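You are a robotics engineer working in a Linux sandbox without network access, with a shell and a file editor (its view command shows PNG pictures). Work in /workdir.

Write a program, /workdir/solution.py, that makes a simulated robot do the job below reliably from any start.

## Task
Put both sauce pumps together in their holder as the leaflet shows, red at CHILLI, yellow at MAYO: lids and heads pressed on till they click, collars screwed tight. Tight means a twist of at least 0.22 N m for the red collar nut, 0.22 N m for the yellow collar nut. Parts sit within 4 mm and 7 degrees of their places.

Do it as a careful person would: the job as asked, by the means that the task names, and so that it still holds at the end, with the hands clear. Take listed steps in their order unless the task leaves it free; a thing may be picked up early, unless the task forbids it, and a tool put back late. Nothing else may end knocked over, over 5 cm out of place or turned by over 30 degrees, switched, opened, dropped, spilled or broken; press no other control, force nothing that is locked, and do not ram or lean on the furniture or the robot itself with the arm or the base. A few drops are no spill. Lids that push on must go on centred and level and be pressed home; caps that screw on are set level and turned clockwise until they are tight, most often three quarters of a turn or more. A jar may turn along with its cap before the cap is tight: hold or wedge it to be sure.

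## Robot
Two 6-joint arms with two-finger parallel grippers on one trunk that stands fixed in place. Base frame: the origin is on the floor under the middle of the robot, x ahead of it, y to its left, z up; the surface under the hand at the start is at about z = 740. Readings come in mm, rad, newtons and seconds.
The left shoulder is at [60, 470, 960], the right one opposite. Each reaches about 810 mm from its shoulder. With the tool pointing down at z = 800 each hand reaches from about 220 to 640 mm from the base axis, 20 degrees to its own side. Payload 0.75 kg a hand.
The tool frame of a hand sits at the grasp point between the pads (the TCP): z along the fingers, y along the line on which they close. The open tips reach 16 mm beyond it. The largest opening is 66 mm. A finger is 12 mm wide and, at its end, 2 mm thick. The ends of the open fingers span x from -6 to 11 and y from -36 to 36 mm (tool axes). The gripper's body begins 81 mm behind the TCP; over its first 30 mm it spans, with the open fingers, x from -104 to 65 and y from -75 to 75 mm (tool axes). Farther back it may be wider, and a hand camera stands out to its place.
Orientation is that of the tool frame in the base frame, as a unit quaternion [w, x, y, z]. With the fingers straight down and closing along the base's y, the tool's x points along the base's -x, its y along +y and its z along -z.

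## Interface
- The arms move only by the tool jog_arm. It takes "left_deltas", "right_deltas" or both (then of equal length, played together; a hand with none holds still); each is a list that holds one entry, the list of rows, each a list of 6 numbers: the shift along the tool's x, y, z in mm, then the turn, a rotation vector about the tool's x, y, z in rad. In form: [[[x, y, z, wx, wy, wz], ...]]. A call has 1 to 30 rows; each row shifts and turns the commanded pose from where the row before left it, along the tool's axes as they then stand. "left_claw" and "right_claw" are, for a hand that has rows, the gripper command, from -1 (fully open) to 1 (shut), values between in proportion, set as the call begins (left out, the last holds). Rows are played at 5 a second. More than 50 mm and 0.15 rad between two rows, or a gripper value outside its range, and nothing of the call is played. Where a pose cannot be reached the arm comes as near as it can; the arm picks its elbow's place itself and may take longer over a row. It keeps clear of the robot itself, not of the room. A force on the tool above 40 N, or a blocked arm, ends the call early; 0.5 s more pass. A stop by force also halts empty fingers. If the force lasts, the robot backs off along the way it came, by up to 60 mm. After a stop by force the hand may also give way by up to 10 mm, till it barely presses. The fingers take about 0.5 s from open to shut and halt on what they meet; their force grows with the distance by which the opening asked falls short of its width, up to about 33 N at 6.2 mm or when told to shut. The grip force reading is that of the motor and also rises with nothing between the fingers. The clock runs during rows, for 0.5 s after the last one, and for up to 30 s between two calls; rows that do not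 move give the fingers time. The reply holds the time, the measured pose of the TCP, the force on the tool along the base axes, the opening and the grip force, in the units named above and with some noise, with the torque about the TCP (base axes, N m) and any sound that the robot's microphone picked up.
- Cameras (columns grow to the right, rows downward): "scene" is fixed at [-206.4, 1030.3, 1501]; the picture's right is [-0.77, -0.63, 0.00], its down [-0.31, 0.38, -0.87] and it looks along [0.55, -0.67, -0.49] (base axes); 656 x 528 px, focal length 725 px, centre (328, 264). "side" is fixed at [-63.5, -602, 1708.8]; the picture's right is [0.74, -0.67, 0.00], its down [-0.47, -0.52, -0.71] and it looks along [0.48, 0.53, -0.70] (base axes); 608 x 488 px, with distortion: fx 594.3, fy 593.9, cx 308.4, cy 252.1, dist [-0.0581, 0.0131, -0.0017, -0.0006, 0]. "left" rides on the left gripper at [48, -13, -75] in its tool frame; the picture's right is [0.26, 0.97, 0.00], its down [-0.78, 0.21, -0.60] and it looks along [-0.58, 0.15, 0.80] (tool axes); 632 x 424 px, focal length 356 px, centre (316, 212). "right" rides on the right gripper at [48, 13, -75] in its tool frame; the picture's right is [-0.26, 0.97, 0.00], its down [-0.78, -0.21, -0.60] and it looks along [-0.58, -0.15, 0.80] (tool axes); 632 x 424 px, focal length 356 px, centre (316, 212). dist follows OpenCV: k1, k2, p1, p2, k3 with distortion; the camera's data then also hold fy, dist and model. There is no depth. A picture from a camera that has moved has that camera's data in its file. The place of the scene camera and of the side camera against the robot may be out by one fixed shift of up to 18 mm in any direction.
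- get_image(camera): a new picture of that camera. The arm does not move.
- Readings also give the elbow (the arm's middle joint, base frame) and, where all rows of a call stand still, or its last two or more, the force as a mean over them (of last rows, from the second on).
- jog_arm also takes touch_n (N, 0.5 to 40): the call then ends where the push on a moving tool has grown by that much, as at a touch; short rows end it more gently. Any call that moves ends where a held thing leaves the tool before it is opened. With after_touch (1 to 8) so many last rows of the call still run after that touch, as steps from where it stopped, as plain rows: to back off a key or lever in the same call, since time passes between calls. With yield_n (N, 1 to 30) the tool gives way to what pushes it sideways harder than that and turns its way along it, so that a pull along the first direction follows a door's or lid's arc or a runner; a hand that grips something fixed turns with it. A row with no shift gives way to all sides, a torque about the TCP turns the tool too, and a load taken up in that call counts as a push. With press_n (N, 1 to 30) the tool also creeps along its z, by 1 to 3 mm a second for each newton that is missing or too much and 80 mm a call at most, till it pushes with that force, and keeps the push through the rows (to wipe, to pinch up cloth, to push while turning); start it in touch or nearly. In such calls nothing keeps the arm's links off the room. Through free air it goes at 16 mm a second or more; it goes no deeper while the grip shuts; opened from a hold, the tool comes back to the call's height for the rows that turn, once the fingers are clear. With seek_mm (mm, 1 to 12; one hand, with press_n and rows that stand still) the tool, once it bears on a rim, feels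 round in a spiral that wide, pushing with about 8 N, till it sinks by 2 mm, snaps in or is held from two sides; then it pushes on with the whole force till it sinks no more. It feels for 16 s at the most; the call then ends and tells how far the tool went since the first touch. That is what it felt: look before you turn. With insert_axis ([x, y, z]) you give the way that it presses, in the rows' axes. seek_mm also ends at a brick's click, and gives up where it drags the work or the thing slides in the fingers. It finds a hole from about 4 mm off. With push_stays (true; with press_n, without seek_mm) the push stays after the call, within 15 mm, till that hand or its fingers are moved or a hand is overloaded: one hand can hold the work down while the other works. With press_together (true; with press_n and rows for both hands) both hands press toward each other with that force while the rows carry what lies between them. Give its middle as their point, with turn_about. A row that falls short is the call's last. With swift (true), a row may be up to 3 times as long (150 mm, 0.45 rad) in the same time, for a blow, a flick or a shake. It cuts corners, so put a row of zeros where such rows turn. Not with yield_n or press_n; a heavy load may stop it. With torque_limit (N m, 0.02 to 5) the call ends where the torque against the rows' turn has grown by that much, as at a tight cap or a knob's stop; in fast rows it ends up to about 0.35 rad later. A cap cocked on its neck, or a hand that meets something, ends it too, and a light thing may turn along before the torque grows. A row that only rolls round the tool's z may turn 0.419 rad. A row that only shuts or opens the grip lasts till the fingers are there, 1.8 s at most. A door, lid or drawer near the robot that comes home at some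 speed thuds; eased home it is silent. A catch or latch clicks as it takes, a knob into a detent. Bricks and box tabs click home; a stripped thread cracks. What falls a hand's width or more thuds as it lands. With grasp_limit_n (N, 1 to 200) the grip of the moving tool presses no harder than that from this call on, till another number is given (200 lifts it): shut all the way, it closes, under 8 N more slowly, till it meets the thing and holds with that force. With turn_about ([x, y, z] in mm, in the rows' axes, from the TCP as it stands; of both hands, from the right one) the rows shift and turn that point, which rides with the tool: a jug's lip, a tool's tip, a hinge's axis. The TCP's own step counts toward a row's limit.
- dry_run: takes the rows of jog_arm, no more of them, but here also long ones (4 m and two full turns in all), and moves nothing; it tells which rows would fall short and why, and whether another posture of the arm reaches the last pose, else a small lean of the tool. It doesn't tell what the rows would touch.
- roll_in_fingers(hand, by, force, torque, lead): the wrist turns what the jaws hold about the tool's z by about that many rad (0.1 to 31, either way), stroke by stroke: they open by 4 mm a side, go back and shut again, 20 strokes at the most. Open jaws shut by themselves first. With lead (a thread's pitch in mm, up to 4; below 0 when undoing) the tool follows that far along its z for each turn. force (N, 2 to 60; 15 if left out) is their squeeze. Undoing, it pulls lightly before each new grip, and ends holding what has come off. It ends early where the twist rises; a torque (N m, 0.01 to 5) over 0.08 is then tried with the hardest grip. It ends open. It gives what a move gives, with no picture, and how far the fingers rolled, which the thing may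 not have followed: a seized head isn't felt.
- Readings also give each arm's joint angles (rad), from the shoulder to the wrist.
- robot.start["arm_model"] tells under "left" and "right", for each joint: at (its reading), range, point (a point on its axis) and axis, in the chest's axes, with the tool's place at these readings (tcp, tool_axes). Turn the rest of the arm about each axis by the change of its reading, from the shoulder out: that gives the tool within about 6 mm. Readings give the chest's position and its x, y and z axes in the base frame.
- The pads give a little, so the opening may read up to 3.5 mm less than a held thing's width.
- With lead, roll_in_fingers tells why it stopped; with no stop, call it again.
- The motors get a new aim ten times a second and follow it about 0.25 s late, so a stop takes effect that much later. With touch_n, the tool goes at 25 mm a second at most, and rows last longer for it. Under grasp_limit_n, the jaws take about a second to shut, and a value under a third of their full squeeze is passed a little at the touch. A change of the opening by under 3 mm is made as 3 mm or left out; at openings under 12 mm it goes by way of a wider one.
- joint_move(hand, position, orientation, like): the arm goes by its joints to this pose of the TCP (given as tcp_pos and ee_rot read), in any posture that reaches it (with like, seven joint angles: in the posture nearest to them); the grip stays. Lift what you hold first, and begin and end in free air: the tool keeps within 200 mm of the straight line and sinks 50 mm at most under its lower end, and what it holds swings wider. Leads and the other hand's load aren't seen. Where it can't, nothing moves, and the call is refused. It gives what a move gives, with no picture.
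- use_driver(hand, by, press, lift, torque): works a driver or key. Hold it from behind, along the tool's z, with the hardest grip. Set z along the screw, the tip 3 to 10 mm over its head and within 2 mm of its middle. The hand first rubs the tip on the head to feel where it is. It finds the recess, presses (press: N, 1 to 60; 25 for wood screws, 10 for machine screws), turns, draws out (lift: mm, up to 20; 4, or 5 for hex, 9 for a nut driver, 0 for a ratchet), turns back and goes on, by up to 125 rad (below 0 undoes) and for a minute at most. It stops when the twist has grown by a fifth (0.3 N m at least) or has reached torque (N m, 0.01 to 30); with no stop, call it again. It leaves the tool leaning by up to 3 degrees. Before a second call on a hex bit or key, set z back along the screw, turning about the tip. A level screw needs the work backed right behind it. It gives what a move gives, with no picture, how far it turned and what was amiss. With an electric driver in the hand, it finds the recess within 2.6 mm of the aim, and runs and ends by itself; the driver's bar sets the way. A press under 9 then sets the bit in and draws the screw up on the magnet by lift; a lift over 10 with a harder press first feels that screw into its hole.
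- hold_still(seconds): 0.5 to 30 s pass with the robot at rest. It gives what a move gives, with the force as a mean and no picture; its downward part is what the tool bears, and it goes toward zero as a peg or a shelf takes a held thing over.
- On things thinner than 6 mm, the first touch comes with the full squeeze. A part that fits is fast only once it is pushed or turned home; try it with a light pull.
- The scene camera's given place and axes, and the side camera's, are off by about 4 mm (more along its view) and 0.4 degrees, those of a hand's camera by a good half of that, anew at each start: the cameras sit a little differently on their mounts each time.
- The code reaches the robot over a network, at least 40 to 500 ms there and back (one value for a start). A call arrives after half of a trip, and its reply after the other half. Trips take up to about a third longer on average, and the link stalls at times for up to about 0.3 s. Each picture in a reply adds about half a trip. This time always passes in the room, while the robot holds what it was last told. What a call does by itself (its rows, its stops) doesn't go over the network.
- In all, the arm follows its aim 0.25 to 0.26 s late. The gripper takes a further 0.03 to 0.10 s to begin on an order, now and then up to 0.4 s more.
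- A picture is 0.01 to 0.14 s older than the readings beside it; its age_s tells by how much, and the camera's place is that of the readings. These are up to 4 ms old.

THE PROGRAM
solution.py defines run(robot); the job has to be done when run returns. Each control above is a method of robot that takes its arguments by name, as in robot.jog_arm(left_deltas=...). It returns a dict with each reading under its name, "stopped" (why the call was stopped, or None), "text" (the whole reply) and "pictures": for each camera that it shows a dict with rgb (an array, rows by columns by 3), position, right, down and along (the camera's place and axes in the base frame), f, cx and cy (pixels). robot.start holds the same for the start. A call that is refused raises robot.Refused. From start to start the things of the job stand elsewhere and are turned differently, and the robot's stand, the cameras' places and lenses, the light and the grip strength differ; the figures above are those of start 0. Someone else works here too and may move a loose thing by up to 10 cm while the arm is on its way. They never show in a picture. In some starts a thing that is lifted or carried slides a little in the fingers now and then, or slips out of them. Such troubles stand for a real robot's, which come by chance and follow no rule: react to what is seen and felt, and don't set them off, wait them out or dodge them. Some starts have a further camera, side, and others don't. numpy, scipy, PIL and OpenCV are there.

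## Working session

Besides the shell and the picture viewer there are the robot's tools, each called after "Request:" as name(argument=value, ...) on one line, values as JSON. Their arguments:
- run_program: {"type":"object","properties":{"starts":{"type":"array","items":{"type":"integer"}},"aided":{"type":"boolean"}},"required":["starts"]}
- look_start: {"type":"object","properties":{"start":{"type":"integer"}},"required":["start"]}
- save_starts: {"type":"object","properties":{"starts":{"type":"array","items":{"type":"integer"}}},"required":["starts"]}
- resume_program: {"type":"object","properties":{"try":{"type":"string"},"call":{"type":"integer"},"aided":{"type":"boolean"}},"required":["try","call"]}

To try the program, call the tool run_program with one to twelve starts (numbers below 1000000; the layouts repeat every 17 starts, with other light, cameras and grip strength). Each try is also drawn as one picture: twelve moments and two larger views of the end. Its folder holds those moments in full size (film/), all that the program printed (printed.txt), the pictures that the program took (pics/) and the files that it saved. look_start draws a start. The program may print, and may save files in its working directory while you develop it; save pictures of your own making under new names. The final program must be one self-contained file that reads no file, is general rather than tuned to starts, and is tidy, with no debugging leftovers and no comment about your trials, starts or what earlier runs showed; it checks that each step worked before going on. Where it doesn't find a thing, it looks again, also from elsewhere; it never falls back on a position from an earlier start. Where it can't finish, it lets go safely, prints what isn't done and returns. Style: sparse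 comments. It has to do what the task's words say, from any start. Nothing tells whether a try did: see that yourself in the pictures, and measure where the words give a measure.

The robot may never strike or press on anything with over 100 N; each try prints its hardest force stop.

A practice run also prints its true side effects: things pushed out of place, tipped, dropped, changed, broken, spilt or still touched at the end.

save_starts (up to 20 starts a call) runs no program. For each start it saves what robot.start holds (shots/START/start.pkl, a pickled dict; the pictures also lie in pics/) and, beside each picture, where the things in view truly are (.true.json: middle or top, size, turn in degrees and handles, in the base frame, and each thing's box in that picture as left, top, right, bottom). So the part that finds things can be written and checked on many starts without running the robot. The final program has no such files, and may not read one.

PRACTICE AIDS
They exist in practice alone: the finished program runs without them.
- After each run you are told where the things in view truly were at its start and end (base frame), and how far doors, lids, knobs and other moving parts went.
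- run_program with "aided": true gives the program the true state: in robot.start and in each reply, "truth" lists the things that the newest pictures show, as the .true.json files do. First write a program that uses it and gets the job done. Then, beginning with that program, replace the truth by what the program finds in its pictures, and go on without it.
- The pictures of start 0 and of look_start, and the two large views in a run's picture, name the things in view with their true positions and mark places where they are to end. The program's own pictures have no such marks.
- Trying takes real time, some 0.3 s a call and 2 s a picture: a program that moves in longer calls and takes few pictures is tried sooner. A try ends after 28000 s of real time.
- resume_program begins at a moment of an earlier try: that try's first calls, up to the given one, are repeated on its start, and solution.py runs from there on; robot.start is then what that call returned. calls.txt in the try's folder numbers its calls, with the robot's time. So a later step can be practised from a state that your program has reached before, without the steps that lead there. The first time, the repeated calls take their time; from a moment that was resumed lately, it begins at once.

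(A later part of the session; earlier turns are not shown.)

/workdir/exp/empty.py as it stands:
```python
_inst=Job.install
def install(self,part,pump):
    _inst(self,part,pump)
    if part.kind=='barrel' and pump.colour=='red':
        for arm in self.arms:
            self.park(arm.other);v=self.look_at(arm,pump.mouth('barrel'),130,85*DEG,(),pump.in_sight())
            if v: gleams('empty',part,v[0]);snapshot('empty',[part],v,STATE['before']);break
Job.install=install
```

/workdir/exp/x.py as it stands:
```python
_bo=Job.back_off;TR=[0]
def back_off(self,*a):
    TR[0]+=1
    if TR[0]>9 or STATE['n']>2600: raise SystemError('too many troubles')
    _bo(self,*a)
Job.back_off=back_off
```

```bash
cd /workdir && wc -l src/*.py exp/dbg.py exp/x.py exp/empty.py && ls runs | tail -20
```

```text
   279 src/a_geom.py
   103 src/b_parts.py
    85 src/c_kin.py
   299 src/d_view.py
   221 src/e_arm.py
   201 src/f_find.py
   254 src/g_plan.py
   526 src/h_job.py
   125 exp/dbg.py
     6 exp/x.py
     8 exp/empty.py
  2107 total
scene116.pkl
scene117.pkl
scene118.pkl
sv102.pkl
sv103.pkl
sv104.pkl
sv105.pkl
sv106.pkl
sv107.pkl
sv108.pkl
sv109.pkl
sv110.pkl
sv111.pkl
sv112.pkl
sv113.pkl
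sv114.pkl
sv115.pkl
sv116.pkl
sv117.pkl
sv118.pkl
```

```bash
cd /workdir && cat src/h_job.py
```

```text
# ---------------------------------------------------------------- the job

# Where the left hand takes its first pictures (x, y, yaw, lean, bearing of the lean); the right hand mirrors them.
SURVEY = [(300, 500, -75, 0, 0), (500, 540, -75, 30, 30), (560, 560, -90, 10, 120), (580, 500, -60, 40, -90),
          (420, 20, -120, 20, -30), (280, 100, -15, 0, 0), (440, 100, 45, 0, 0), (540, 260, 75, 20, -60),
          (520, 300, 15, 10, 150), (280, 400, -15, 10, -120), (330, 480, 60, 0, 0)]
HELD = np.array([8, 1, 8, 1.5 * DEG, 8 * DEG, 1.5 * DEG])
PIVOTS = (0, -12, 12, -25, 25, -40, 40, -60, 60)
PITCH, TIGHT, LAST_STROKE = 3.0, 0.32, -30 * DEG


def borne_out(thing, share):
    return share > (0.28 if thing.kind == "ball" else 0.36)


def held_spread(part):
    """A jar hangs by its wall, and a spring looks the same when it is shifted by a coil."""
    along = np.r_[1 - 0.75 * np.abs(part.T[:3, 2]), 1, 1, 1]
    return HELD * {"jar": [1, 5, 1, 3, 1, 3], "ball": [0.05, 0.3, 0.05, 0.01, 0.01, 0.01], "spring": along}.get(part.kind, 1)


class Job(Scene):
    def __init__(self, robot):
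        left, right = Arm(robot, "left"), Arm(robot, "right")
        left.other, right.other = right, left
        super().__init__([left, right])
        self.holder, self.pumps, self.asides = None, [], itertools.cycle((0, 30, -30))

    def travel(self, arm, goal, width=OPEN):
        for stop in self.route(arm, goal, arm.width if arm.held else width):
            arm.move(*arm.sweep(arm.tool, stop), pace=40, width=None if arm.held else width)

    def park(self, arm):
        if separation(arm.tool, self.home(arm)) > 25:
            self.travel(arm, self.home(arm))

    def survey(self):
        """Pictures of the whole table, each time from somewhat other places."""
        views, aside = [], next(self.asides)
        for arm in self.arms:
            self.park(arm.other)
            for x, y, yaw, lean, toward in [] if arm.held else SURVEY:
                goal = pose((x, arm.side * (y + aside), 1000 + abs(aside)), hand_turn(arm.side * (yaw + aside) * DEG, lean * DEG, arm.side * toward * DEG))
                with contextlib.suppress(Trouble):
                    if self.clearance(arm, goal, OPEN) > 15:
                        self.travel(arm, goal)
                        views.append(arm.look())
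        return views

    def look_at(self, arm, point, distance, elevation, views=(), ignore=()):
        for goal in self.viewpoints(arm, point, distance, elevation, views, ignore)[:30:10]:
            with contextlib.suppress(Trouble):
                self.travel(arm, goal)
                return [*views, arm.look()]
        return list(views)

    def confirm(self, thing, spread, views):
        """Refits a thing where it is thought to be, if the views bear it out."""
        before = thing.T
        seen = borne_out(thing, match(thing, spread, views, self.things))
        if not seen:
            thing.T = before
        elif thing.kind == "ball":
            push_out(thing, self.all("tray"))
        return seen

    def locate(self, part):
        """Looks closely at a part; where it is missing, searches for it nearby and then all over the table."""
        views, others = [], [t for t in self.things if t is not part and not (part is self.holder and t in self.fitted())]
        for attempt in range(6):
            arm, close = min(self.arms, key=lambda a: (a.held is not None, norm(part.middle - a.shoulder))), []
            self.park(arm.other)
            for distance in (300, 170, 170):
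                close = self.look_at(arm, part.middle, distance + part.shape.reach, 35 * DEG, close, [part])
            fit({t: STANDING / 3 for t in self.all("tray")}, close, self.things)
            if self.confirm(part, resting_spread(part), close):
                part.sure = True
                return
            views += close + (self.survey() if attempt in (1, 3) else [])
            if attempt and part.kind == "ball":
                others.append(Thing(part.kind, part.colour, part.T))
            part.T = (Search(views, others, part.kind, part.colour).best() or part).T
        raise Lost(f"the {part} is nowhere to be seen")

    def fitted(self):
        return [part for pump in self.pumps for part in pump.parts.values()]

    @contextlib.contextmanager
    def following_holder(self, apart=()):
        """Lets the fitted parts go along where the holder is found to stand elsewhere."""
        holder, before = self.holder, self.holder.T
        try:
            yield
        finally:
            if holder.T[:3, 0] @ before[:3, 0] < 0:
                holder.T = holder.T @ pose(R=rot(np.pi * Z))
            for part in set(self.fitted()) - set(apart):
                part.T = holder.T @ inv(before) @ part.T

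    def track(self, pump, views, part, spread):
        """Refits a pump, which may have been pushed, together with the part that is on it or over it."""
        spreads = {t: {"holder": STANDING / 3, "plunger": WOBBLY}.get(t.kind, SEATED) for t in pump.in_sight()}
        stack = [*spreads] + [part] * (part.hand is None)
        with self.following_holder(spreads):
            align(stack, 12 * np.eye(2, 6), views, self.things)
            align(stack[1:], 3 * np.eye(2, 6), views, self.things)
            for thing in (t for t in spreads if spreads[t] is not SEATED):
                align([thing], thing.freedoms(spreads[thing], thing.at(0)), views, self.things)
            found = fit({part: spread, **spreads}, views, self.things, (8, 6, 4, 3, 2, 2), slack=(1.2, 0.2 * DEG))
        shares, points = np.array([found[t] for t in spreads]).T
        if (shares @ points + 10) / (points.sum() + 10) < 0.25:
            self.holder.sure = False
            raise Trouble("the holder is no longer where it was")

    def choose(self, arm, poses, costs, inertia=0.1):
        """The cheapest pose, with a charge for turning the hand."""
        costs = costs + inertia * norm(rotvec(poses[:, :3, :3] @ arm.tool[:3, :3].T))
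        if not np.isfinite(costs.min()):
            raise Trouble(f"the {arm.name} hand has no room there")
        return poses[costs.argmin()]

    def reach_round(self, arm, goal, grip):
        above = shifted(goal, 22 * way_out(goal))
        arm.move(above, pace=15, width=grip.opening)
        arm.settle(above, across=1.2, depth=3)
        arm.move(goal, pace=8)
        arm.settle(goal, across=1.2, depth=1.2)

    def shut(self, arm, grip):
        arm.wait(4, width=0)
        if not -2 < arm.width - grip.width < 5:
            self.open_and_rise(arm, grip)
            raise Trouble(f"the {arm.name} hand missed its grip")

    def open_and_rise(self, arm, grip):
        here = arm.tool
        if arm.held:
            arm.let_go()
        arm.wait(3, width=grip.opening)
        arm.move(shifted(here, 45 * way_out(here)), pace=12)
        arm.claim, arm.drift = [], 0 * Z

    def take(self, arm, part, grip):
        self.park(arm.other)
        goal = self.choose(arm, *self.rate_grips(arm, part, grip, part.T))
        for _ in range(3):
            self.travel(arm, shifted(goal, 55 * way_out(goal)))
            if not self.confirm(part, STANDING if part.kind == "ball" else resting_spread(part), [arm.look()]):
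                raise Trouble(f"the {part} is no longer where it was")
            goal = self.choose(arm, *self.rate_grips(arm, part, grip, part.T), inertia=4)
            if separation(shifted(goal, 55 * way_out(goal)), arm.tool) < 35:
                break
        self.reach_round(arm, goal, grip)
        off_centre = nudged(pose(), offset(inv(arm.tool) @ goal, pose()) * [1, 0, 1, 0, 1, 0])
        self.shut(arm, grip)
        part.T, part.hand, part.grip, arm.held = off_centre @ inv(grip.T), arm, grip, part
        arm.move(shifted(goal, 60 * Z), pace=12)

    def inspect(self, arm, point, pump=None, count=2):
        """Measures the held part against the pump below it, with the cameras of both hands."""
        part, views = arm.held, [arm.look()]
        for _ in range(count):
            views = self.look_at(arm.other, point, 160 + part.shape.reach, 10 * DEG, views, [part, *(pump.in_sight() if pump else ())])
        self.measure(part, views if count else [*views, arm.other.look()], pump, PIVOTS if count and part.kind != "ball" else [0])

    def measure(self, part, views, pump, pivots):
        """The first view is that of the hand that holds the part."""
        arm, first, spread, fits = part.hand, part.T, held_spread(part), []
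        drift = arm.drift
        for pivot in pivots:
            part.T = turned(first, rot(pivot * DEG * Y), PADS)
            fits.append((match(part, spread, views, self.things, PADS) - 0.07 * bool(pivot), part.T))
            arm.drift = drift
            reset(views)
            if fits[-1][0] > 0.5:
                break
        share, part.T = max(fits, key=lambda f: f[0])
        if not borne_out(part, share):
            part.T = first
        match(part, spread / 3, views[:1], self.things, PADS)
        in_hand = part.T
        align([part], 4 * np.eye(3, 6), views[1:], self.things)
        arm.drift, part.T = arm.drift + (part.place - arm.tool @ in_hand)[:3, 3], in_hand
        reset(views)
        if pump:
            self.track(pump, views, part, spread)
        if part.kind != "head":
            part.T = pose(part.T[:3, 3], swing(first[:3, 2], part.T[:3, 2]) @ first[:3, :3])

    def set_down(self, arm, places):
        part = arm.held
        for inertia in (0.1, 4):
            rated = [(*self.rate_grips(arm, part, part.hold, place), place) for place in places]
            poses, costs, *places = min(rated, key=lambda r: r[1].min())
            goal = self.choose(arm, poses, costs, inertia)
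            self.park(arm.other)
            self.travel(arm, shifted(goal, 30 * Z))
            if inertia < 1:
                arm.claim = [goal]
                self.inspect(arm, part.middle, count=1)
        point = apply(part.T, part.shape.middle)
        arm.move(shifted(goal, 5 * Z), pace=8)
        arm.settle(shifted(goal, 5 * Z), point, across=2, tries=3)
        arm.descend(shifted(goal, -1.5 * Z), point, give=2)
        self.open_and_rise(arm, part.grip)
        part.T, part.sure = places[0], places[0][2, 2] > 0.9999 and part.kind != "ball"

    def put_aside(self, arm):
        """Sets the held part down on a free spot, as nearly at rest as the hand can turn it."""
        for share in (1, 0.7, 0.4, 0):
            places = self.spare_places(arm.held, share)
            if any(np.isfinite(self.rate_grips(arm, arm.held, arm.held.hold, place)[1].min()) for place in places):
                break
        self.set_down(arm, places)

    def fitting(self, arm, pump, inertia=None):
        """Where the hand is to let go of its part; the nearest such pose if no inertia is given."""
        poses, costs = self.rate_fitting(arm, arm.held, arm.held.hold, pump)
        return self.choose(arm, poses, costs, inertia) if inertia else self.choose(arm, poses, 0)

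    def hover(self, arm, pump):
        part, guide = arm.held, ENTRIES[arm.held.kind][0][0]
        goal = self.fitting(arm, pump, inertia=0.1)
        for _ in range(3):
            self.park(arm.other)
            self.travel(arm, shifted(goal, pump.mouth(guide) + HOVER * Z - (goal @ part.T)[:3, 3]))
            arm.claim = [goal]
            self.inspect(arm, (2 * pump.mouth(guide) + part.middle) / 3, pump)
            goal = self.fitting(arm, pump, inertia=4)
            if norm(offset(goal, arm.tool)[3:]) < 7 * DEG:
                return
        raise Trouble(f"the {part} does not keep still in the fingers")

    def feed(self, arm, pump, guide, lead, play):
        """Tries the part on an opening, lifting it between tries, till it sinks in."""
        for attempt in range(20):
            if attempt % 4 == 3:
                self.inspect(arm, pump.mouth(guide), pump)
            goal, point = self.fitting(arm, pump), apply(arm.held.T, lead * Z)
            gate = shifted(goal, pump.mouth(guide) - apply(goal, point) + 0.07 * attempt * heading(2.4 * attempt))
            gate[2, 3] = max(gate[2, 3], goal[2, 3])
            depth, above = gate[2, 3] - goal[2, 3], arm.raised(gate, point, 7)
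            arm.move(above, pace=8)
            arm.settle(above, point, across=play, depth=2.5)
            left = arm.dip(point, apply(gate, point)[2] - min(depth, 4))
            if left < 3 and arm.descend(shifted(gate, -min(depth, 12) * Z), point) < 3:
                return
            arm.move(arm.raised(gate, point, 13), pace=8)
        raise Trouble(f"the {arm.held} does not go past the {guide}")

    def press(self, arm, part, force):
        start = arm.tool
        for _ in arm.bear_down(force):
            if arm.clicked:
                break
        part.fast = arm.clicked
        arm.move(shifted(start, max((arm.tool - start)[2, 3], -6) * Z), pace=6)

    def insert(self, arm, pump):
        part, arm.clicked, arm.other.clicked = arm.held, False, False
        self.hover(arm, pump)
        for entry in ENTRIES[part.kind]:
            self.feed(arm, pump, *entry)
        for attempt in range(5):
            arm.descend(self.fitting(arm, pump), part.T[:3, 3])
            if part.kind not in HIDDEN:
                self.inspect(arm, pump.mouth(ENTRIES[part.kind][-1][0]), pump, count=attempt // 2)
            goal = self.fitting(arm, pump)
            height = -arm.miss(goal, part.T[:3, 3])[2]
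            if height < 3 or arm.clicked:
                break
            arm.move(shifted(goal, (height + 3) * Z))
            arm.settle(shifted(goal, (height + 3) * Z), part.T[:3, 3], across=1.2, depth=2.5, tries=3)
        else:
            raise Trouble(f"the {part} sticks on its way down")
        if part.kind in ("lid", "head"):
            self.press(arm, part, 21)
        self.open_and_rise(arm, part.grip)

    def check_bore(self, arm, part, pump):
        """Whether a ball or a spring is seen down in the barrel; a hand's shadow may hide it."""
        views = []
        for distance, arm in itertools.product((130, 170, 110), (arm, arm.other)):
            self.park(arm.other)
            views = self.look_at(arm, pump.mouth("barrel"), distance, 85 * DEG, views, pump.in_sight())
            self.track(pump, views[-1:], part, SEATED / 100)
            if views and gleams(part.kind, pump.parts["barrel"], views[-1]):
                return True
        return False

    def check_seat(self, arm, part, pump):
        """Whether the part is seen on the pump."""
        if part.kind in DROPPED_IN:
            part.T = pump.seat(part.kind)
        if part.kind in HIDDEN:
            return self.check_bore(arm, part, pump)
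        views = [arm.look()]
        for _ in range(3):
            views = self.look_at(arm.other, part.at(part.shape.high[2] - 10), 160 + part.shape.reach, 10 * DEG, views, [part, *pump.in_sight()])
            self.confirm(part, JUST_SET, views)
            self.track(pump, views, part, JUST_SET)
            if self.confirm(part, JUST_SET, views) and part.axis[2] > np.cos(6 * DEG):
                return True
        return False

    def touch(self, plan):
        arm, above = plan.arm, shifted(plan.T, 8 * Z)
        self.park(arm.other)
        self.park(arm)
        self.travel(arm, shifted(plan.T, 36 * Z), plan.width)
        arm.settle(shifted(plan.T, 36 * Z), across=1.5, depth=3, tries=3)
        arm.move(above, pace=10)
        arm.settle(above, across=1.2, depth=3)
        arm.descend(shifted(plan.T, -8 * Z), 16 * Z, give=3)

    def press_home(self, part):
        """Presses a lid with the open fingertips on both sides of its neck, or a head with the shut ones."""
        height, width = (12, 60) if part.kind == "lid" else (part.shape.high[2], 0)
        plan = cheapest([t for arm in self.arms for t in self.plan_touches(arm, part.at(height), 0, width, range(0, 50, 8))])
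        self.touch(plan)
        self.press(plan.arm, part, 27)
        plan.arm.move(shifted(plan.T, 45 * Z), pace=12)
        return plan.arm

    def begin(self, stroke, part):
        """Brings the open fingers round a seated part; returns the poses of the stroke, relative to where it is gripped."""
        arm, start = stroke.arm, shifted(stroke.T, -part.at(14))
        self.travel(arm, shifted(stroke.T, 50 * Z))
        if not self.confirm(part, np.minimum(JUST_SET, STANDING) / [1, 1, 3, 3, 3, 30], [arm.look()]):
            raise Trouble(f"the {part} is no longer where it was")
        self.reach_round(arm, shifted(start, part.at(14)), stroke.grip)
        return turns_about(0 * Z, yaws(np.linspace(0, stroke.angle / DEG, int(abs(stroke.angle) / (3 * DEG)) + 2))) @ start

    def rewind(self, arm, path):
        arm.wait(3, width=OPEN)
        arm.move(*path[::-1], pace=30)
        arm.settle(path[0], across=1.5, tries=3)

    def screw(self, nut, pump, turns):
        stroke = cheapest([self.plan_stroke(arm, nut, -2 * np.pi * turns) for arm in self.arms])
        arm, sink = stroke.arm, PITCH * stroke.angle / (2 * np.pi) * Z
        self.park(arm.other)
        path = self.begin(stroke, nut)
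        for count in range(int(np.ceil(2 * np.pi * turns / -stroke.angle))):
            if count:
                self.rewind(arm, shifted(path, nut.at(14)))
            self.shut(arm, stroke.grip)
            nut.fast = True
            down = shifted(path, nut.at(14) + np.linspace(0 * Z, sink, len(path)))
            arm.move(*down, pace=25, push=-3 * Z)
            arm.follow(down[-1:])
            nut.T = shifted(nut.T, max(sink[2], (pump.seat("nut") - nut.T)[2, 3]) * Z)
        self.open_and_rise(arm, stroke.grip)
        return arm

    def tighten(self, nut, pump):
        """One hand holds the lid down, so that the jar cannot turn along; the other turns till it feels the twist."""
        brace = self.plan_brace(nut, pump.parts["lid"], LAST_STROKE)
        arm, outward = brace.arm.other, unit((brace.T[:3, 3] - nut.at(0)) * [1, 1, 0])
        self.touch(brace)
        list(brace.arm.bear_down(21, 0.12 * np.cross(Z, outward) - 0.1 * outward))
        stroke = cheapest([self.plan_stroke(arm, nut, LAST_STROKE, self.limbs(brace.arm))])
        path = shifted(self.begin(stroke, nut), nut.at(14))
        friction = list(arm.twists(path))
        for _ in range(6):
            self.rewind(arm, path)
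            self.shut(arm, stroke.grip)
            felt = np.zeros(2)
            for reading, idle in zip(arm.twists(path, -5 * Z), friction):
                felt = np.r_[felt, reading - idle]
                if felt[-3:].mean() > TIGHT + 0.05 or (felt > 0.18).sum() > 6:
                    break
            twist = np.convolve(felt, np.ones(3) / 3).max()
            if twist > TIGHT or (felt > 0.18).sum() > 3:
                break
        self.open_and_rise(arm, stroke.grip)
        self.park(arm)
        brace.arm.move(shifted(brace.T, 45 * Z), pace=8)
        return brace.arm, twist > TIGHT

    def aim_spout(self, head, angle):
        stroke = cheapest([self.plan_stroke(arm, head, angle) for arm in self.arms])
        self.park(stroke.arm.other)
        path = self.begin(stroke, head)
        self.shut(stroke.arm, stroke.grip)
        stroke.arm.move(*shifted(path, head.at(14)), pace=25)
        head.T = turned(head.T, rot(stroke.angle * Z), head.at(14))
        self.open_and_rise(stroke.arm, stroke.grip)
        return stroke.arm

    def fasten(self, arm, part, pump):
        """Brings a part home that has been set in place; returns False if it is not there after all."""
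        tight, pressed = False, 0
        for _ in range(8):
            if not self.check_seat(arm, part, pump) and not part.fast:
                return False
            height, askew = offset(part.T, pump.seat(part.kind))[[2, 5]]
            if part.kind == "nut" and height > 1.5:
                arm, tight = self.screw(part, pump, min(height / PITCH, 3) + 0.2), False
            elif part.kind == "nut" and not tight:
                arm, tight = self.tighten(part, pump)
            elif part.kind in ("lid", "head") and not part.fast and (pressed < 2 or height > 1.2):
                arm, pressed = self.press_home(part), pressed + 1
            elif part.kind == "head" and abs(askew) > 2.5 * DEG:
                arm = self.aim_spout(part, -askew)
            else:
                return part.fast or height < 3.5
        raise Trouble(f"the {part} does not go home")

    def back_off(self):
        """Frees each hand from what it touches, the upper one first."""
        for arm in sorted(self.arms, key=lambda a: -a.tool[2, 3]):
            arm.claim, arm.drift = [], 0 * Z
            with contextlib.suppress(Trouble):
                if not arm.held and 2 < arm.width < OPEN - 2:
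                    arm.wait(3, width=arm.width + 12)
                for _ in range(5):
                    goal = shifted(arm.tool, 35 * (Z if arm.held else way_out(arm.tool)))
                    if self.clearance(arm, arm.tool, arm.width) < 12 and np.isfinite(arm.strain(goal)):
                        arm.move(goal, pace=10)

    def guess_landing(self, part, pump):
        """A lost part is sought below where it was, else on the pump; for the latter, returns an arm to look with."""
        seat = shifted(pump.seat(part.kind), UNFASTENED.get(part.kind, 0) * Z)
        fall = apply(part.T, part.shape.hull)[:, 2].min() - floor_height(part.middle[None], self.things)[0]
        if fall > 15 and norm((part.T - seat)[:2, 3]) > 6:
            part.T = shifted(part.T, -fall * Z)
            return None
        part.T = pose(seat[:3, 3], swing(part.axis, Z) @ part.T[:3, :3])
        return min(self.arms, key=lambda arm: norm(arm.tool[:3, 3] - part.middle))

    def bring(self, part, pump):
        """Sets the part in its place, taking a new grip on the way where that is needed; returns the arm that did it."""
        for _ in range(4):
            if part.hand is None:
                if not part.sure:
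                    self.locate(part)
                part.sure = False
                arm, grip, place = self.plan_transfer(part, pump)
                self.take(arm, part, grip)
                if place is not None:
                    self.set_down(arm, [place])
                    continue
            arm = part.hand
            self.insert(arm, pump)
            return arm
        raise Trouble(f"no grip brings the {part} to its place")

    def install(self, part, pump):
        """arm is the one that has set the part in its place, for as long as it is thought to be there."""
        arm, failures_in_hand = None, 0
        for _ in range(12):
            try:
                if not self.holder.sure:
                    with self.following_holder():
                        self.locate(self.holder)
                if failures_in_hand in (2, 4) and part.kind != "ball":
                    self.put_aside(part.hand)
                arm = arm or self.bring(part, pump)
                if self.fasten(arm, part, pump):
                    pump.parts[part.kind] = part
                    return
                arm = None
                raise Trouble(f"the {part} does not sit in its place")
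            except Trouble as trouble:
                print(f"{trouble}; trying again")
                failures_in_hand = failures_in_hand + 1 if part.hand else 0
                self.back_off()
                if isinstance(trouble, Lost) and not arm:
                    arm = self.guess_landing(part, pump)
        raise Trouble(f"the {part} could not be fitted")

    def take_stock(self):
        views = []
        for arm in self.arms:
            arm.resync()
        for _ in range(3):
            views = views[-len(SURVEY) * 2:] + self.survey()
            self.things = recognise(self.arms, views)
            if len(self.things) == sum(map(len, STOCK)):
                break
        if not self.all("holder"):
            raise Trouble("the holder is nowhere to be seen")
        self.holder = self.all("holder")[0]
        self.pumps = [Pump(colour, self.holder) for colour in WELLS]

    def pick(self, kind, pump):
        """The part for this pump; of two alike, the one on its side."""
        colour, side = pump.colour if kind in COLOURED else "grey", pump.mouth("holder")[1] - self.holder.T[1, 3]
        for _ in range(3):
            parts = [t for t in self.all(kind) if t.colour == colour and t not in self.fitted()]
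            if parts:
                return max(parts, key=lambda t: side * t.middle[1])
            self.things += filter(None, [Search(self.survey(), self.things, kind, colour).best()])
        raise Trouble(f"no {kind} for the {pump.colour} pump is to be seen")

    def assemble(self):
        for kind, pump in itertools.product(SEATS, self.pumps):
            if kind not in pump.parts:
                self.install(self.pick(kind, pump), pump)

    def clear_hands(self):
        self.back_off()
        for arm in self.arms * 2:
            with contextlib.suppress(Trouble):
                if arm.held:
                    self.put_aside(arm)
                self.park(arm)

    def report(self):
        for colour, pump in itertools.zip_longest(WELLS, self.pumps):
            missing = [kind for kind in SEATS if not pump or kind not in pump.parts]
            print(f"Not done on the {colour} pump: {', '.join(missing)}." if missing else f"The {colour} pump is assembled.")


def run(robot):
    job = Job(robot)
    try:
        job.take_stock()
        job.assemble()
    except Trouble as trouble:
        print(f"Giving up: {trouble}.")
    job.clear_hands()
    job.report()
```

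```bash
cd /workdir && cat src/e_arm.py && cat src/b_parts.py
```

```text
# ---------------------------------------------------------------- moving an arm

class Trouble(Exception):
    """A step did not work out."""


class Lost(Trouble):
    """A part has gone from the fingers, or from sight."""


def blend(a, b, share):
    return nudged(a, share * offset(b, a))


class Arm(Kinematics):
    """The joints are soft and stick, so each is aimed past its goal by a lead that depends on its load and direction."""

    SAG = np.array([0, 2.4, 1.35, 3, 2.25, 0]) * DEG / 1000
    PLAY = np.array([0.27, 0.1, 0.5, 0.2, 0.15, 0.3]) * DEG
    STIFFNESS = np.array([205, 205, 220, 35, 35, 35]) * 1000.0

    def __init__(self, robot, name):
        start = robot.start
        model = start["arm_model"][name]
        super().__init__(np.round(start["chest position"]) + model["point"][1])
        self.robot, self.name, self.other, self.held = robot, name, None, None
        self.side = np.sign(self.shoulder[1])
        self.signs = np.where([1, 0, 0, 1, 0, 1], np.sign(model["axis"][0][2]), 1)
        self.cast = np.zeros(2)
        self.trim, self.way, self.stuck = np.zeros((3, 6))
        self.read(start)
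        self.aim, self.claim, self.clicked = self.forward(self.q), [], False
        self.mount = inv(self.aim) @ camera_pose(start["pictures"][name])

    def read(self, reply):
        q = np.delete(reply[self.name + "_joint angles"], 2) * self.signs
        J = self.jacobian(q)[:3]
        miss = reply[self.name + "_tcp_pos"] - self.forward(q)[:3, 3]
        self.q = q + J.T @ np.linalg.solve(J @ J.T + 300 ** 2 * np.eye(3), miss)
        self.width = reply[self.name + "_gripper_width"]
        self.force, self.torque = np.array(reply[self.name + "_force"]), np.array(reply[self.name + "_torque"])

    def call(self, control, **arguments):
        try:
            reply = getattr(self.robot, control)(**arguments)
        except self.robot.Refused as refusal:
            raise Trouble(refusal) from refusal
        for arm in (self, self.other):
            if arm.name + "_tcp_pos" in reply:
                arm.read(reply)
        self.clicked |= bool(re.search("heard:.*(snap|click)", reply["text"]))
        return reply

    def look(self):
        self.wait()
        return View(self.robot.get_image(camera=self.name)["pictures"][self.name], self)

    def joints_for(self, T):
        q = self.inverse(shifted(T, -self.drift))
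        return q - self.joint_errors(q)

    def lead(self, q, way=0, push=0 * Z):
        levers = self.jacobian(q)[:3]
        play = self.PLAY + [0, 0.54, 0, 0, 0, 0] * np.abs(self.SAG * levers[2])
        return self.SAG * levers[2] + push @ levers / self.STIFFNESS + way * play

    def resync(self):
        """Sets the aim anew where the arm stands; rows are counted from the aim."""
        q = self.q + self.lead(self.q)
        self.aim, self.trim, self.way, aim = self.forward(self.q), np.zeros(6), np.zeros(6), self.forward(q)
        self.call("joint_move", hand=self.name, position=aim[:3, 3].tolist(), like=np.insert(q * self.signs, 2, 0).tolist(),
                  orientation=np.roll(Rotation.from_matrix(aim[:3, :3]).as_quat(), 1).tolist())
        self.aim = aim

    def play(self, aims, width=None, **options):
        """Sends the joints to these aims in turn."""
        rows = []
        for aim in map(self.forward, np.clip(aims, JOINT_LOW - 1.5 * DEG, JOINT_HIGH + 2.5 * DEG)):
            start, step = self.aim, offset(aim, self.aim)
            count = int(max(norm(step[:3]) / 49, norm(step[3:]) / 0.145)) + 1
            for k in range(count):
                to = blend(start, aim, (k + 1) / count)
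                rows.append(offset(inv(self.aim) @ to, pose()).tolist())
                self.aim = to
        if width is not None:
            options[self.name + "_claw"] = float(np.clip(1 - 2 * width / OPEN, -1, 1))
        for k in range(0, len(rows), 30):
            deltas = {self.name + "_deltas": [rows[k:k + 30]]}
            if len(rows) > 8 and "every row is in reach" not in self.robot.dry_run(**deltas)["text"]:
                self.halt(Trouble(f"the {self.name} arm cannot go that way"))
            reply = self.call("jog_arm", **deltas, **options)
            if self.held and self.width < 0.6 * self.held.grip.width:
                self.halt(Lost(f"the {self.let_go()} slipped out of the fingers"))
            if reply["stopped"] or "out of reach" in reply["text"]:
                self.halt(Trouble(reply["stopped"] or f"the {self.name} arm fell short"))

    def halt(self, trouble):
        self.resync()
        raise trouble

    def wait(self, rows=1, **options):
        self.play([self.inverse(self.aim)] * rows, **options)

    def follow(self, path, push=0 * Z, **options):
        aims, last = [], self.q
        for q in map(self.joints_for, path):
            self.way = np.where(np.abs(q - last) > 0.08 * DEG, np.sign(q - last), self.way)
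            self.trim *= np.exp(-norm(q - last) / 0.3)
            aims.append(q + self.trim + self.lead(q, self.way, push))
            last = q
        self.play(aims, **options)

    def move(self, *goals, pace=30, **options):
        """Goes in straight lines through the goals, easing in and out."""
        stops = [self.tool, *goals]
        marks = np.cumsum([0] + [separation(a, b) + 1e-3 for a, b in itertools.pairwise(stops)])
        count = int(marks[-1] / pace) + 2
        speed = np.minimum(np.minimum(np.arange(count) + 1, count - np.arange(count)), 3)
        at = np.interp(np.cumsum(speed) / speed.sum() * marks[-1], marks, np.arange(len(stops)))[:-1]
        self.follow([blend(stops[int(s)], stops[int(s) + 1], s % 1) for s in at] + stops[-1:], **options)

    def sweep(self, start, goal):
        """The poses on the way when all joints turn evenly."""
        a, b = self.inverse(start), self.inverse(goal)
        return np.array([self.forward(q) for q in np.linspace(a, b, int(np.abs(b - a) @ [25, 25, 15, 10, 10, 6]) + 2)])

    def miss(self, goal, point):
        return np.r_[apply(goal, point) - apply(self.tool, point), offset(goal, self.tool)[3:]]

    def motion(self, point):
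        """How a point of the tool moves and turns with each joint."""
        J = self.jacobian(self.q)
        J[:3] += np.cross(J[3:].T, self.tool[:3, :3] @ point).T
        return J

    def correct(self, goal, point, depth_weight):
        """One small step toward the goal, by the joints that need not turn back for it."""
        weights = np.r_[1, 1, depth_weight, [0.8 / DEG] * 3]
        J, wanted = self.motion(point) * weights[:, None], self.miss(goal, point) * weights
        play, choices = self.lead(self.q, 1) - self.lead(self.q), []
        for used in grid(*[(0, 1)] * 6):
            A = J * used
            dq = np.linalg.solve(A.T @ A + (0.3 / DEG) ** 2 * np.eye(6), A.T @ wanted)
            turning = used * (dq * self.way <= 0)
            choices.append((norm(A @ dq - wanted) ** 2 + 0.02 * used.sum() + turning @ (0.25 * play * norm(J.T)) ** 2, dq, used))
        _, dq, used = min(choices, key=lambda c: c[0])
        way, before = np.where(used, np.sign(dq), self.way), self.q
        aim = self.inverse(self.aim) + 0.8 * dq + 0.6 * (way - self.way) * play
        aim += used * (way == self.way) * self.stuck * way * 0.3 * play
        expected, leeway = self.q + dq + self.lead(self.q, way), 1.3 * play + 0.3 * DEG
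        aim = np.where(used, np.clip(aim, expected - leeway, expected + leeway), aim)
        self.play([aim])
        self.way, self.stuck = way, used * ((self.q - before) * way < 0.25 * np.abs(dq))
        self.trim = np.clip(aim - self.q - self.lead(self.q, way), -leeway, leeway)

    def settle(self, goal, point=16 * Z, across=0.9, depth=1.5, tries=5):
        self.stuck = np.zeros(6)
        for _ in range(tries):
            miss = self.miss(goal, point)
            if norm(miss[:2]) < across and abs(miss[2]) < depth and norm(miss[3:]) < (0.7 + across) * DEG:
                break
            if norm(miss[:3]) > 15:
                raise Trouble(f"the {self.name} arm does not get to its goal")
            self.correct(goal, point, across / depth)

    def raised(self, T, point, height):
        """The pose in which the shoulder alone has lifted a point of the tool by this much."""
        out = heading(self.inverse(T)[0])
        return turned(T, rot(np.cross(out, Z) * height / ((apply(T, point) - self.shoulder) @ out)), self.shoulder)

    def dip(self, point, level, give=6):
        """Lowers a point by the shoulder alone, so that the other joints stay as they are; returns the height that is left."""
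        shoulder, lag = np.eye(6)[1], 0
        aim = self.inverse(self.aim) + shoulder * (self.lead(self.q, 1) - self.lead(self.q, self.way))
        lever = (apply(self.tool, point) - self.shoulder) @ heading(self.q[0])
        height = asked = apply(self.tool, point)[2] - level
        self.way = np.where(shoulder, 1, self.way)
        while height > 1 and lag < give - 0.5:
            step = min(height, give - lag) if lag > 0 else height
            aims = np.linspace(aim, aim + shoulder * step / lever, int(step / 3) + 2)
            self.play(aims[1:])
            aim, asked, height = aims[-1], asked - step, apply(self.tool, point)[2] - level
            lag = height - asked
        return height

    def descend(self, goal, point, give=6):
        """Lowers the tool till it is at the goal or lags behind its aim by give; returns the height that is left."""
        height = -self.miss(goal, point)[2]
        lag = 0
        while height > 0.8 and lag < give:
            level = max(height - 12, min(height - lag - 2, 0))
            self.follow([shifted(goal, h * Z) for h in np.linspace(height - lag, level, int((height - lag - level) / 3) + 2)[1:]])
            height = -self.miss(goal, point)[2]
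            lag = max(height - level, 0)
        return height

    def bear_down(self, force, slant=0):
        """Pushes down harder and harder, pausing after each step."""
        start = self.tool
        for push in [*range(6, force, 3)] + [force] * 3:
            if self.force[2] < 32:
                self.follow([shifted(start, (self.tool - start)[2, 3] * Z)], push * (slant - Z))
                yield push

    def twists(self, path, push=0 * Z):
        """The torque about the vertical between the pads, at each pose of a path."""
        for goal in path:
            self.follow([goal] * 3, push)
            yield (self.torque + np.cross(self.force, self.tool[:3, :3] @ PADS) / 1000)[2]

    def let_go(self):
        part, self.held = self.held, None
        part.T, part.hand = part.place, None
        return part


def hand_turn(yaw=0.0, lean=0.0, toward=0.0):
    """Fingers down, turned by yaw, then leant so that they point toward a bearing."""
    return rot(lean * heading(toward - np.pi / 2)) @ rot(yaw * Z) @ np.diag([-1.0, 1, -1])


# ---------------------------------------------------------------- the things of the job

TRAY_FLOOR, TRAY_RIM, COIL = 8.0, 16.0, 5.3
WELLS, WELL_FLOOR, HOLDER_TOP = {"red": -58.0, "yellow": 58.0}, 8.0, 55.0
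WELL = Lathe([(0, WELL_FLOOR), (43.5, WELL_FLOOR), (43.5, HOLDER_TOP), (0, HOLDER_TOP)], [(43.5, HOLDER_TOP)])
SHAPES = {
    "holder": Bored(Box((-118, -60, 0), (118, 60, HOLDER_TOP)), *[(WELL, pose(x * X)) for x in WELLS.values()]),
    "tray": Shape(
        Box((-155, -115, 0), (155, 115, TRAY_FLOOR)),
        Box((-156, -116, 0), (-153, 116, TRAY_RIM)), Box((153, -116, 0), (156, 116, TRAY_RIM)),
        Box((-156, -116, 0), (156, -113, TRAY_RIM)), Box((-156, 113, 0), (156, 116, TRAY_RIM)),
        (tube(6.5, 11, 8, 48), pose(70 * Y)), tube(11.5, 16, 8, 13),
        (tube(0, 6.5, 8, 20), pose(-70 * Y)), (tube(4.5, 9, 8, 18), pose((-100, 8, 0)))),
    "leaflet": Shape(Box((0, -210, 0), (222, 210, 4)), (Box((0, -210, 0), (3, 210, 297)), pose(4 * Z, rot(30 * DEG * Y)))),
    "jar": Shape(Lathe([(0, 0), (42, 0), (42, 110), (38.5, 110), (38.5, 4), (0, 4)],
                       [(42, 0), (42, 59.4), (42, 99), (42, 110), (38.5, 110)])),
    "lid": Shape(Lathe([(16, 0), (37.5, 0), (37.5, 8), (44, 8), (44, 12), (20, 12), (20, 28), (16, 28)])),
    "barrel": Shape(Lathe([(0, 0), (6, 0), (6, 50), (15, 60), (15, 121), (19.5, 121), (19.5, 129), (12, 129), (12, 62), (0, 62)],
                          [(6, 0), (19.5, 121), (19.5, 129), (12, 129)])),
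    "ball": Shape(Sphere(7)),
    "spring": Shape(tube(0, 10.8, 1.2, 46.8)),
    "plunger": Shape(Lathe([(0, 0), (11, 0), (11, 14), (6, 14), (6, 74), (4.7, 76), (0, 76)], [(10.8, 0.6), (10.9, 13.9), (4.7, 76)])),
    "nut": Shape(Lathe([(21, 0), (26, 0), (26, 23), (7, 23), (7, 18), (21, 18)])),
    "head": Shape(Lathe([(6, 0), (16, 0), (16, 22), (18, 22), (18, 26), (17, 27), (0, 27), (0, 14), (6, 14)],
                        [(6, 0), (16, 0), (18, 22), (17.4, 26.7)]),
                  (tube(0, 4.5, 16, 47), pose((0, 0, 17), rot(90 * DEG * X))),
                  (tube(0, 4.5, 0, 10), pose((0, -47, 17), rot(135 * DEG * X)))),
}
SOCKET = np.array([0, 70, TRAY_FLOOR])
STANDING = np.array([10, 10, 0.3, 0.3 * DEG, 0.3 * DEG, 10 * DEG])
LOOSE = np.array([10, 10, 8, 10 * DEG, 10 * DEG, 10 * DEG])
SEATED = np.array([1.2, 1.2, 0.7, 0.7 * DEG, 0.7 * DEG, 0.7 * DEG])
JUST_SET = np.array([3, 3, 3, 2 * DEG, 2 * DEG, 8 * DEG])
WOBBLY = np.array([0.5, 0.5, 0.5, 3 * DEG, 3 * DEG, 0.7 * DEG])


class Thing:
    """T is its pose in the base frame, or in the tool frame while a hand holds it."""

    def __init__(self, kind, colour, T):
        self.kind, self.colour, self.T = kind, colour, T
        self.shape = SHAPES[kind]
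        self.hand, self.grip, self.sure, self.fast = None, None, kind != "ball", False

    def __str__(self):
        return f"{self.colour} {self.kind}" if self.colour in ("red", "yellow") else self.kind

    @property
    def place(self):
        return self.T if self.hand is None else self.hand.tool @ self.T

    @property
    def middle(self):
        return apply(self.place, self.shape.middle)

    @property
    def axis(self):
        return self.place[:3, 2]

    @property
    def hold(self):
        return self.grip._replace(T=inv(self.T))

    def at(self, height):
        return apply(self.place, height * Z)

    def freedoms(self, spread, about=None):
        """Pose changes by the spread along each axis and round each axis through a point, the middle if none is given."""
        lever = self.T[:3, 3] - (apply(self.T, self.shape.middle) if about is None else about)
        changes = np.diag(spread).astype(float)
        changes[3:, :3] = np.cross(changes[3:, 3:], lever)
        return changes[np.abs(spread) > [0.5] * 3 + [DEG] * 3]


# The parts in the leaflet's order, with the height of each one's foot (the ball's middle) above the floor of its well.
SEATS = {"jar": 0, "lid": 103, "barrel": 10, "ball": 81, "spring": 76, "plunger": 124, "nut": 121.5, "head": 187.5}
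UNFASTENED = {"nut": 9, "head": 5}
DROPPED_IN, HIDDEN = ("barrel", "ball", "spring"), ("ball", "spring")
# The narrow places on a part's way down: whose top it has to pass, with which height of its own, and how far off it may be.
ENTRIES = {"jar": [("holder", 0, 1.1)], "lid": [("jar", 0, 0.8)], "barrel": [("lid", 0, 4), ("lid", 55, 1.2)],
           "ball": [("barrel", 0, 1.2)], "spring": [("barrel", -1, 0.8)], "plunger": [("barrel", 0, 0.8)],
           "nut": [("plunger", 0, 4), ("plunger", 17.5, 0.8), ("barrel", 0, 0.8)], "head": [("plunger", 0, 0.8)]}
HOVER = 20


class Pump:
    def __init__(self, colour, holder):
        self.colour, self.holder, self.parts = colour, holder, {}

    def in_sight(self):
        return [self.holder] + [t for t in self.parts.values() if t.kind not in HIDDEN][-4:]

    def mouth(self, kind):
        if kind == "holder":
            return apply(self.holder.T, [WELLS[self.colour], 0, HOLDER_TOP])
        return self.parts[kind].at(SHAPES[kind].high[2])

    def seat(self, kind):
        """Where a part belongs; a head there points its spout to the side of the labels."""
        guide = ENTRIES[kind][-1][0]
        return pose(np.r_[self.mouth(guide)[:2], TABLE + WELL_FLOOR + SEATS[kind]], rot(bearing(self.holder.T[:3, 0]) * Z))
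```

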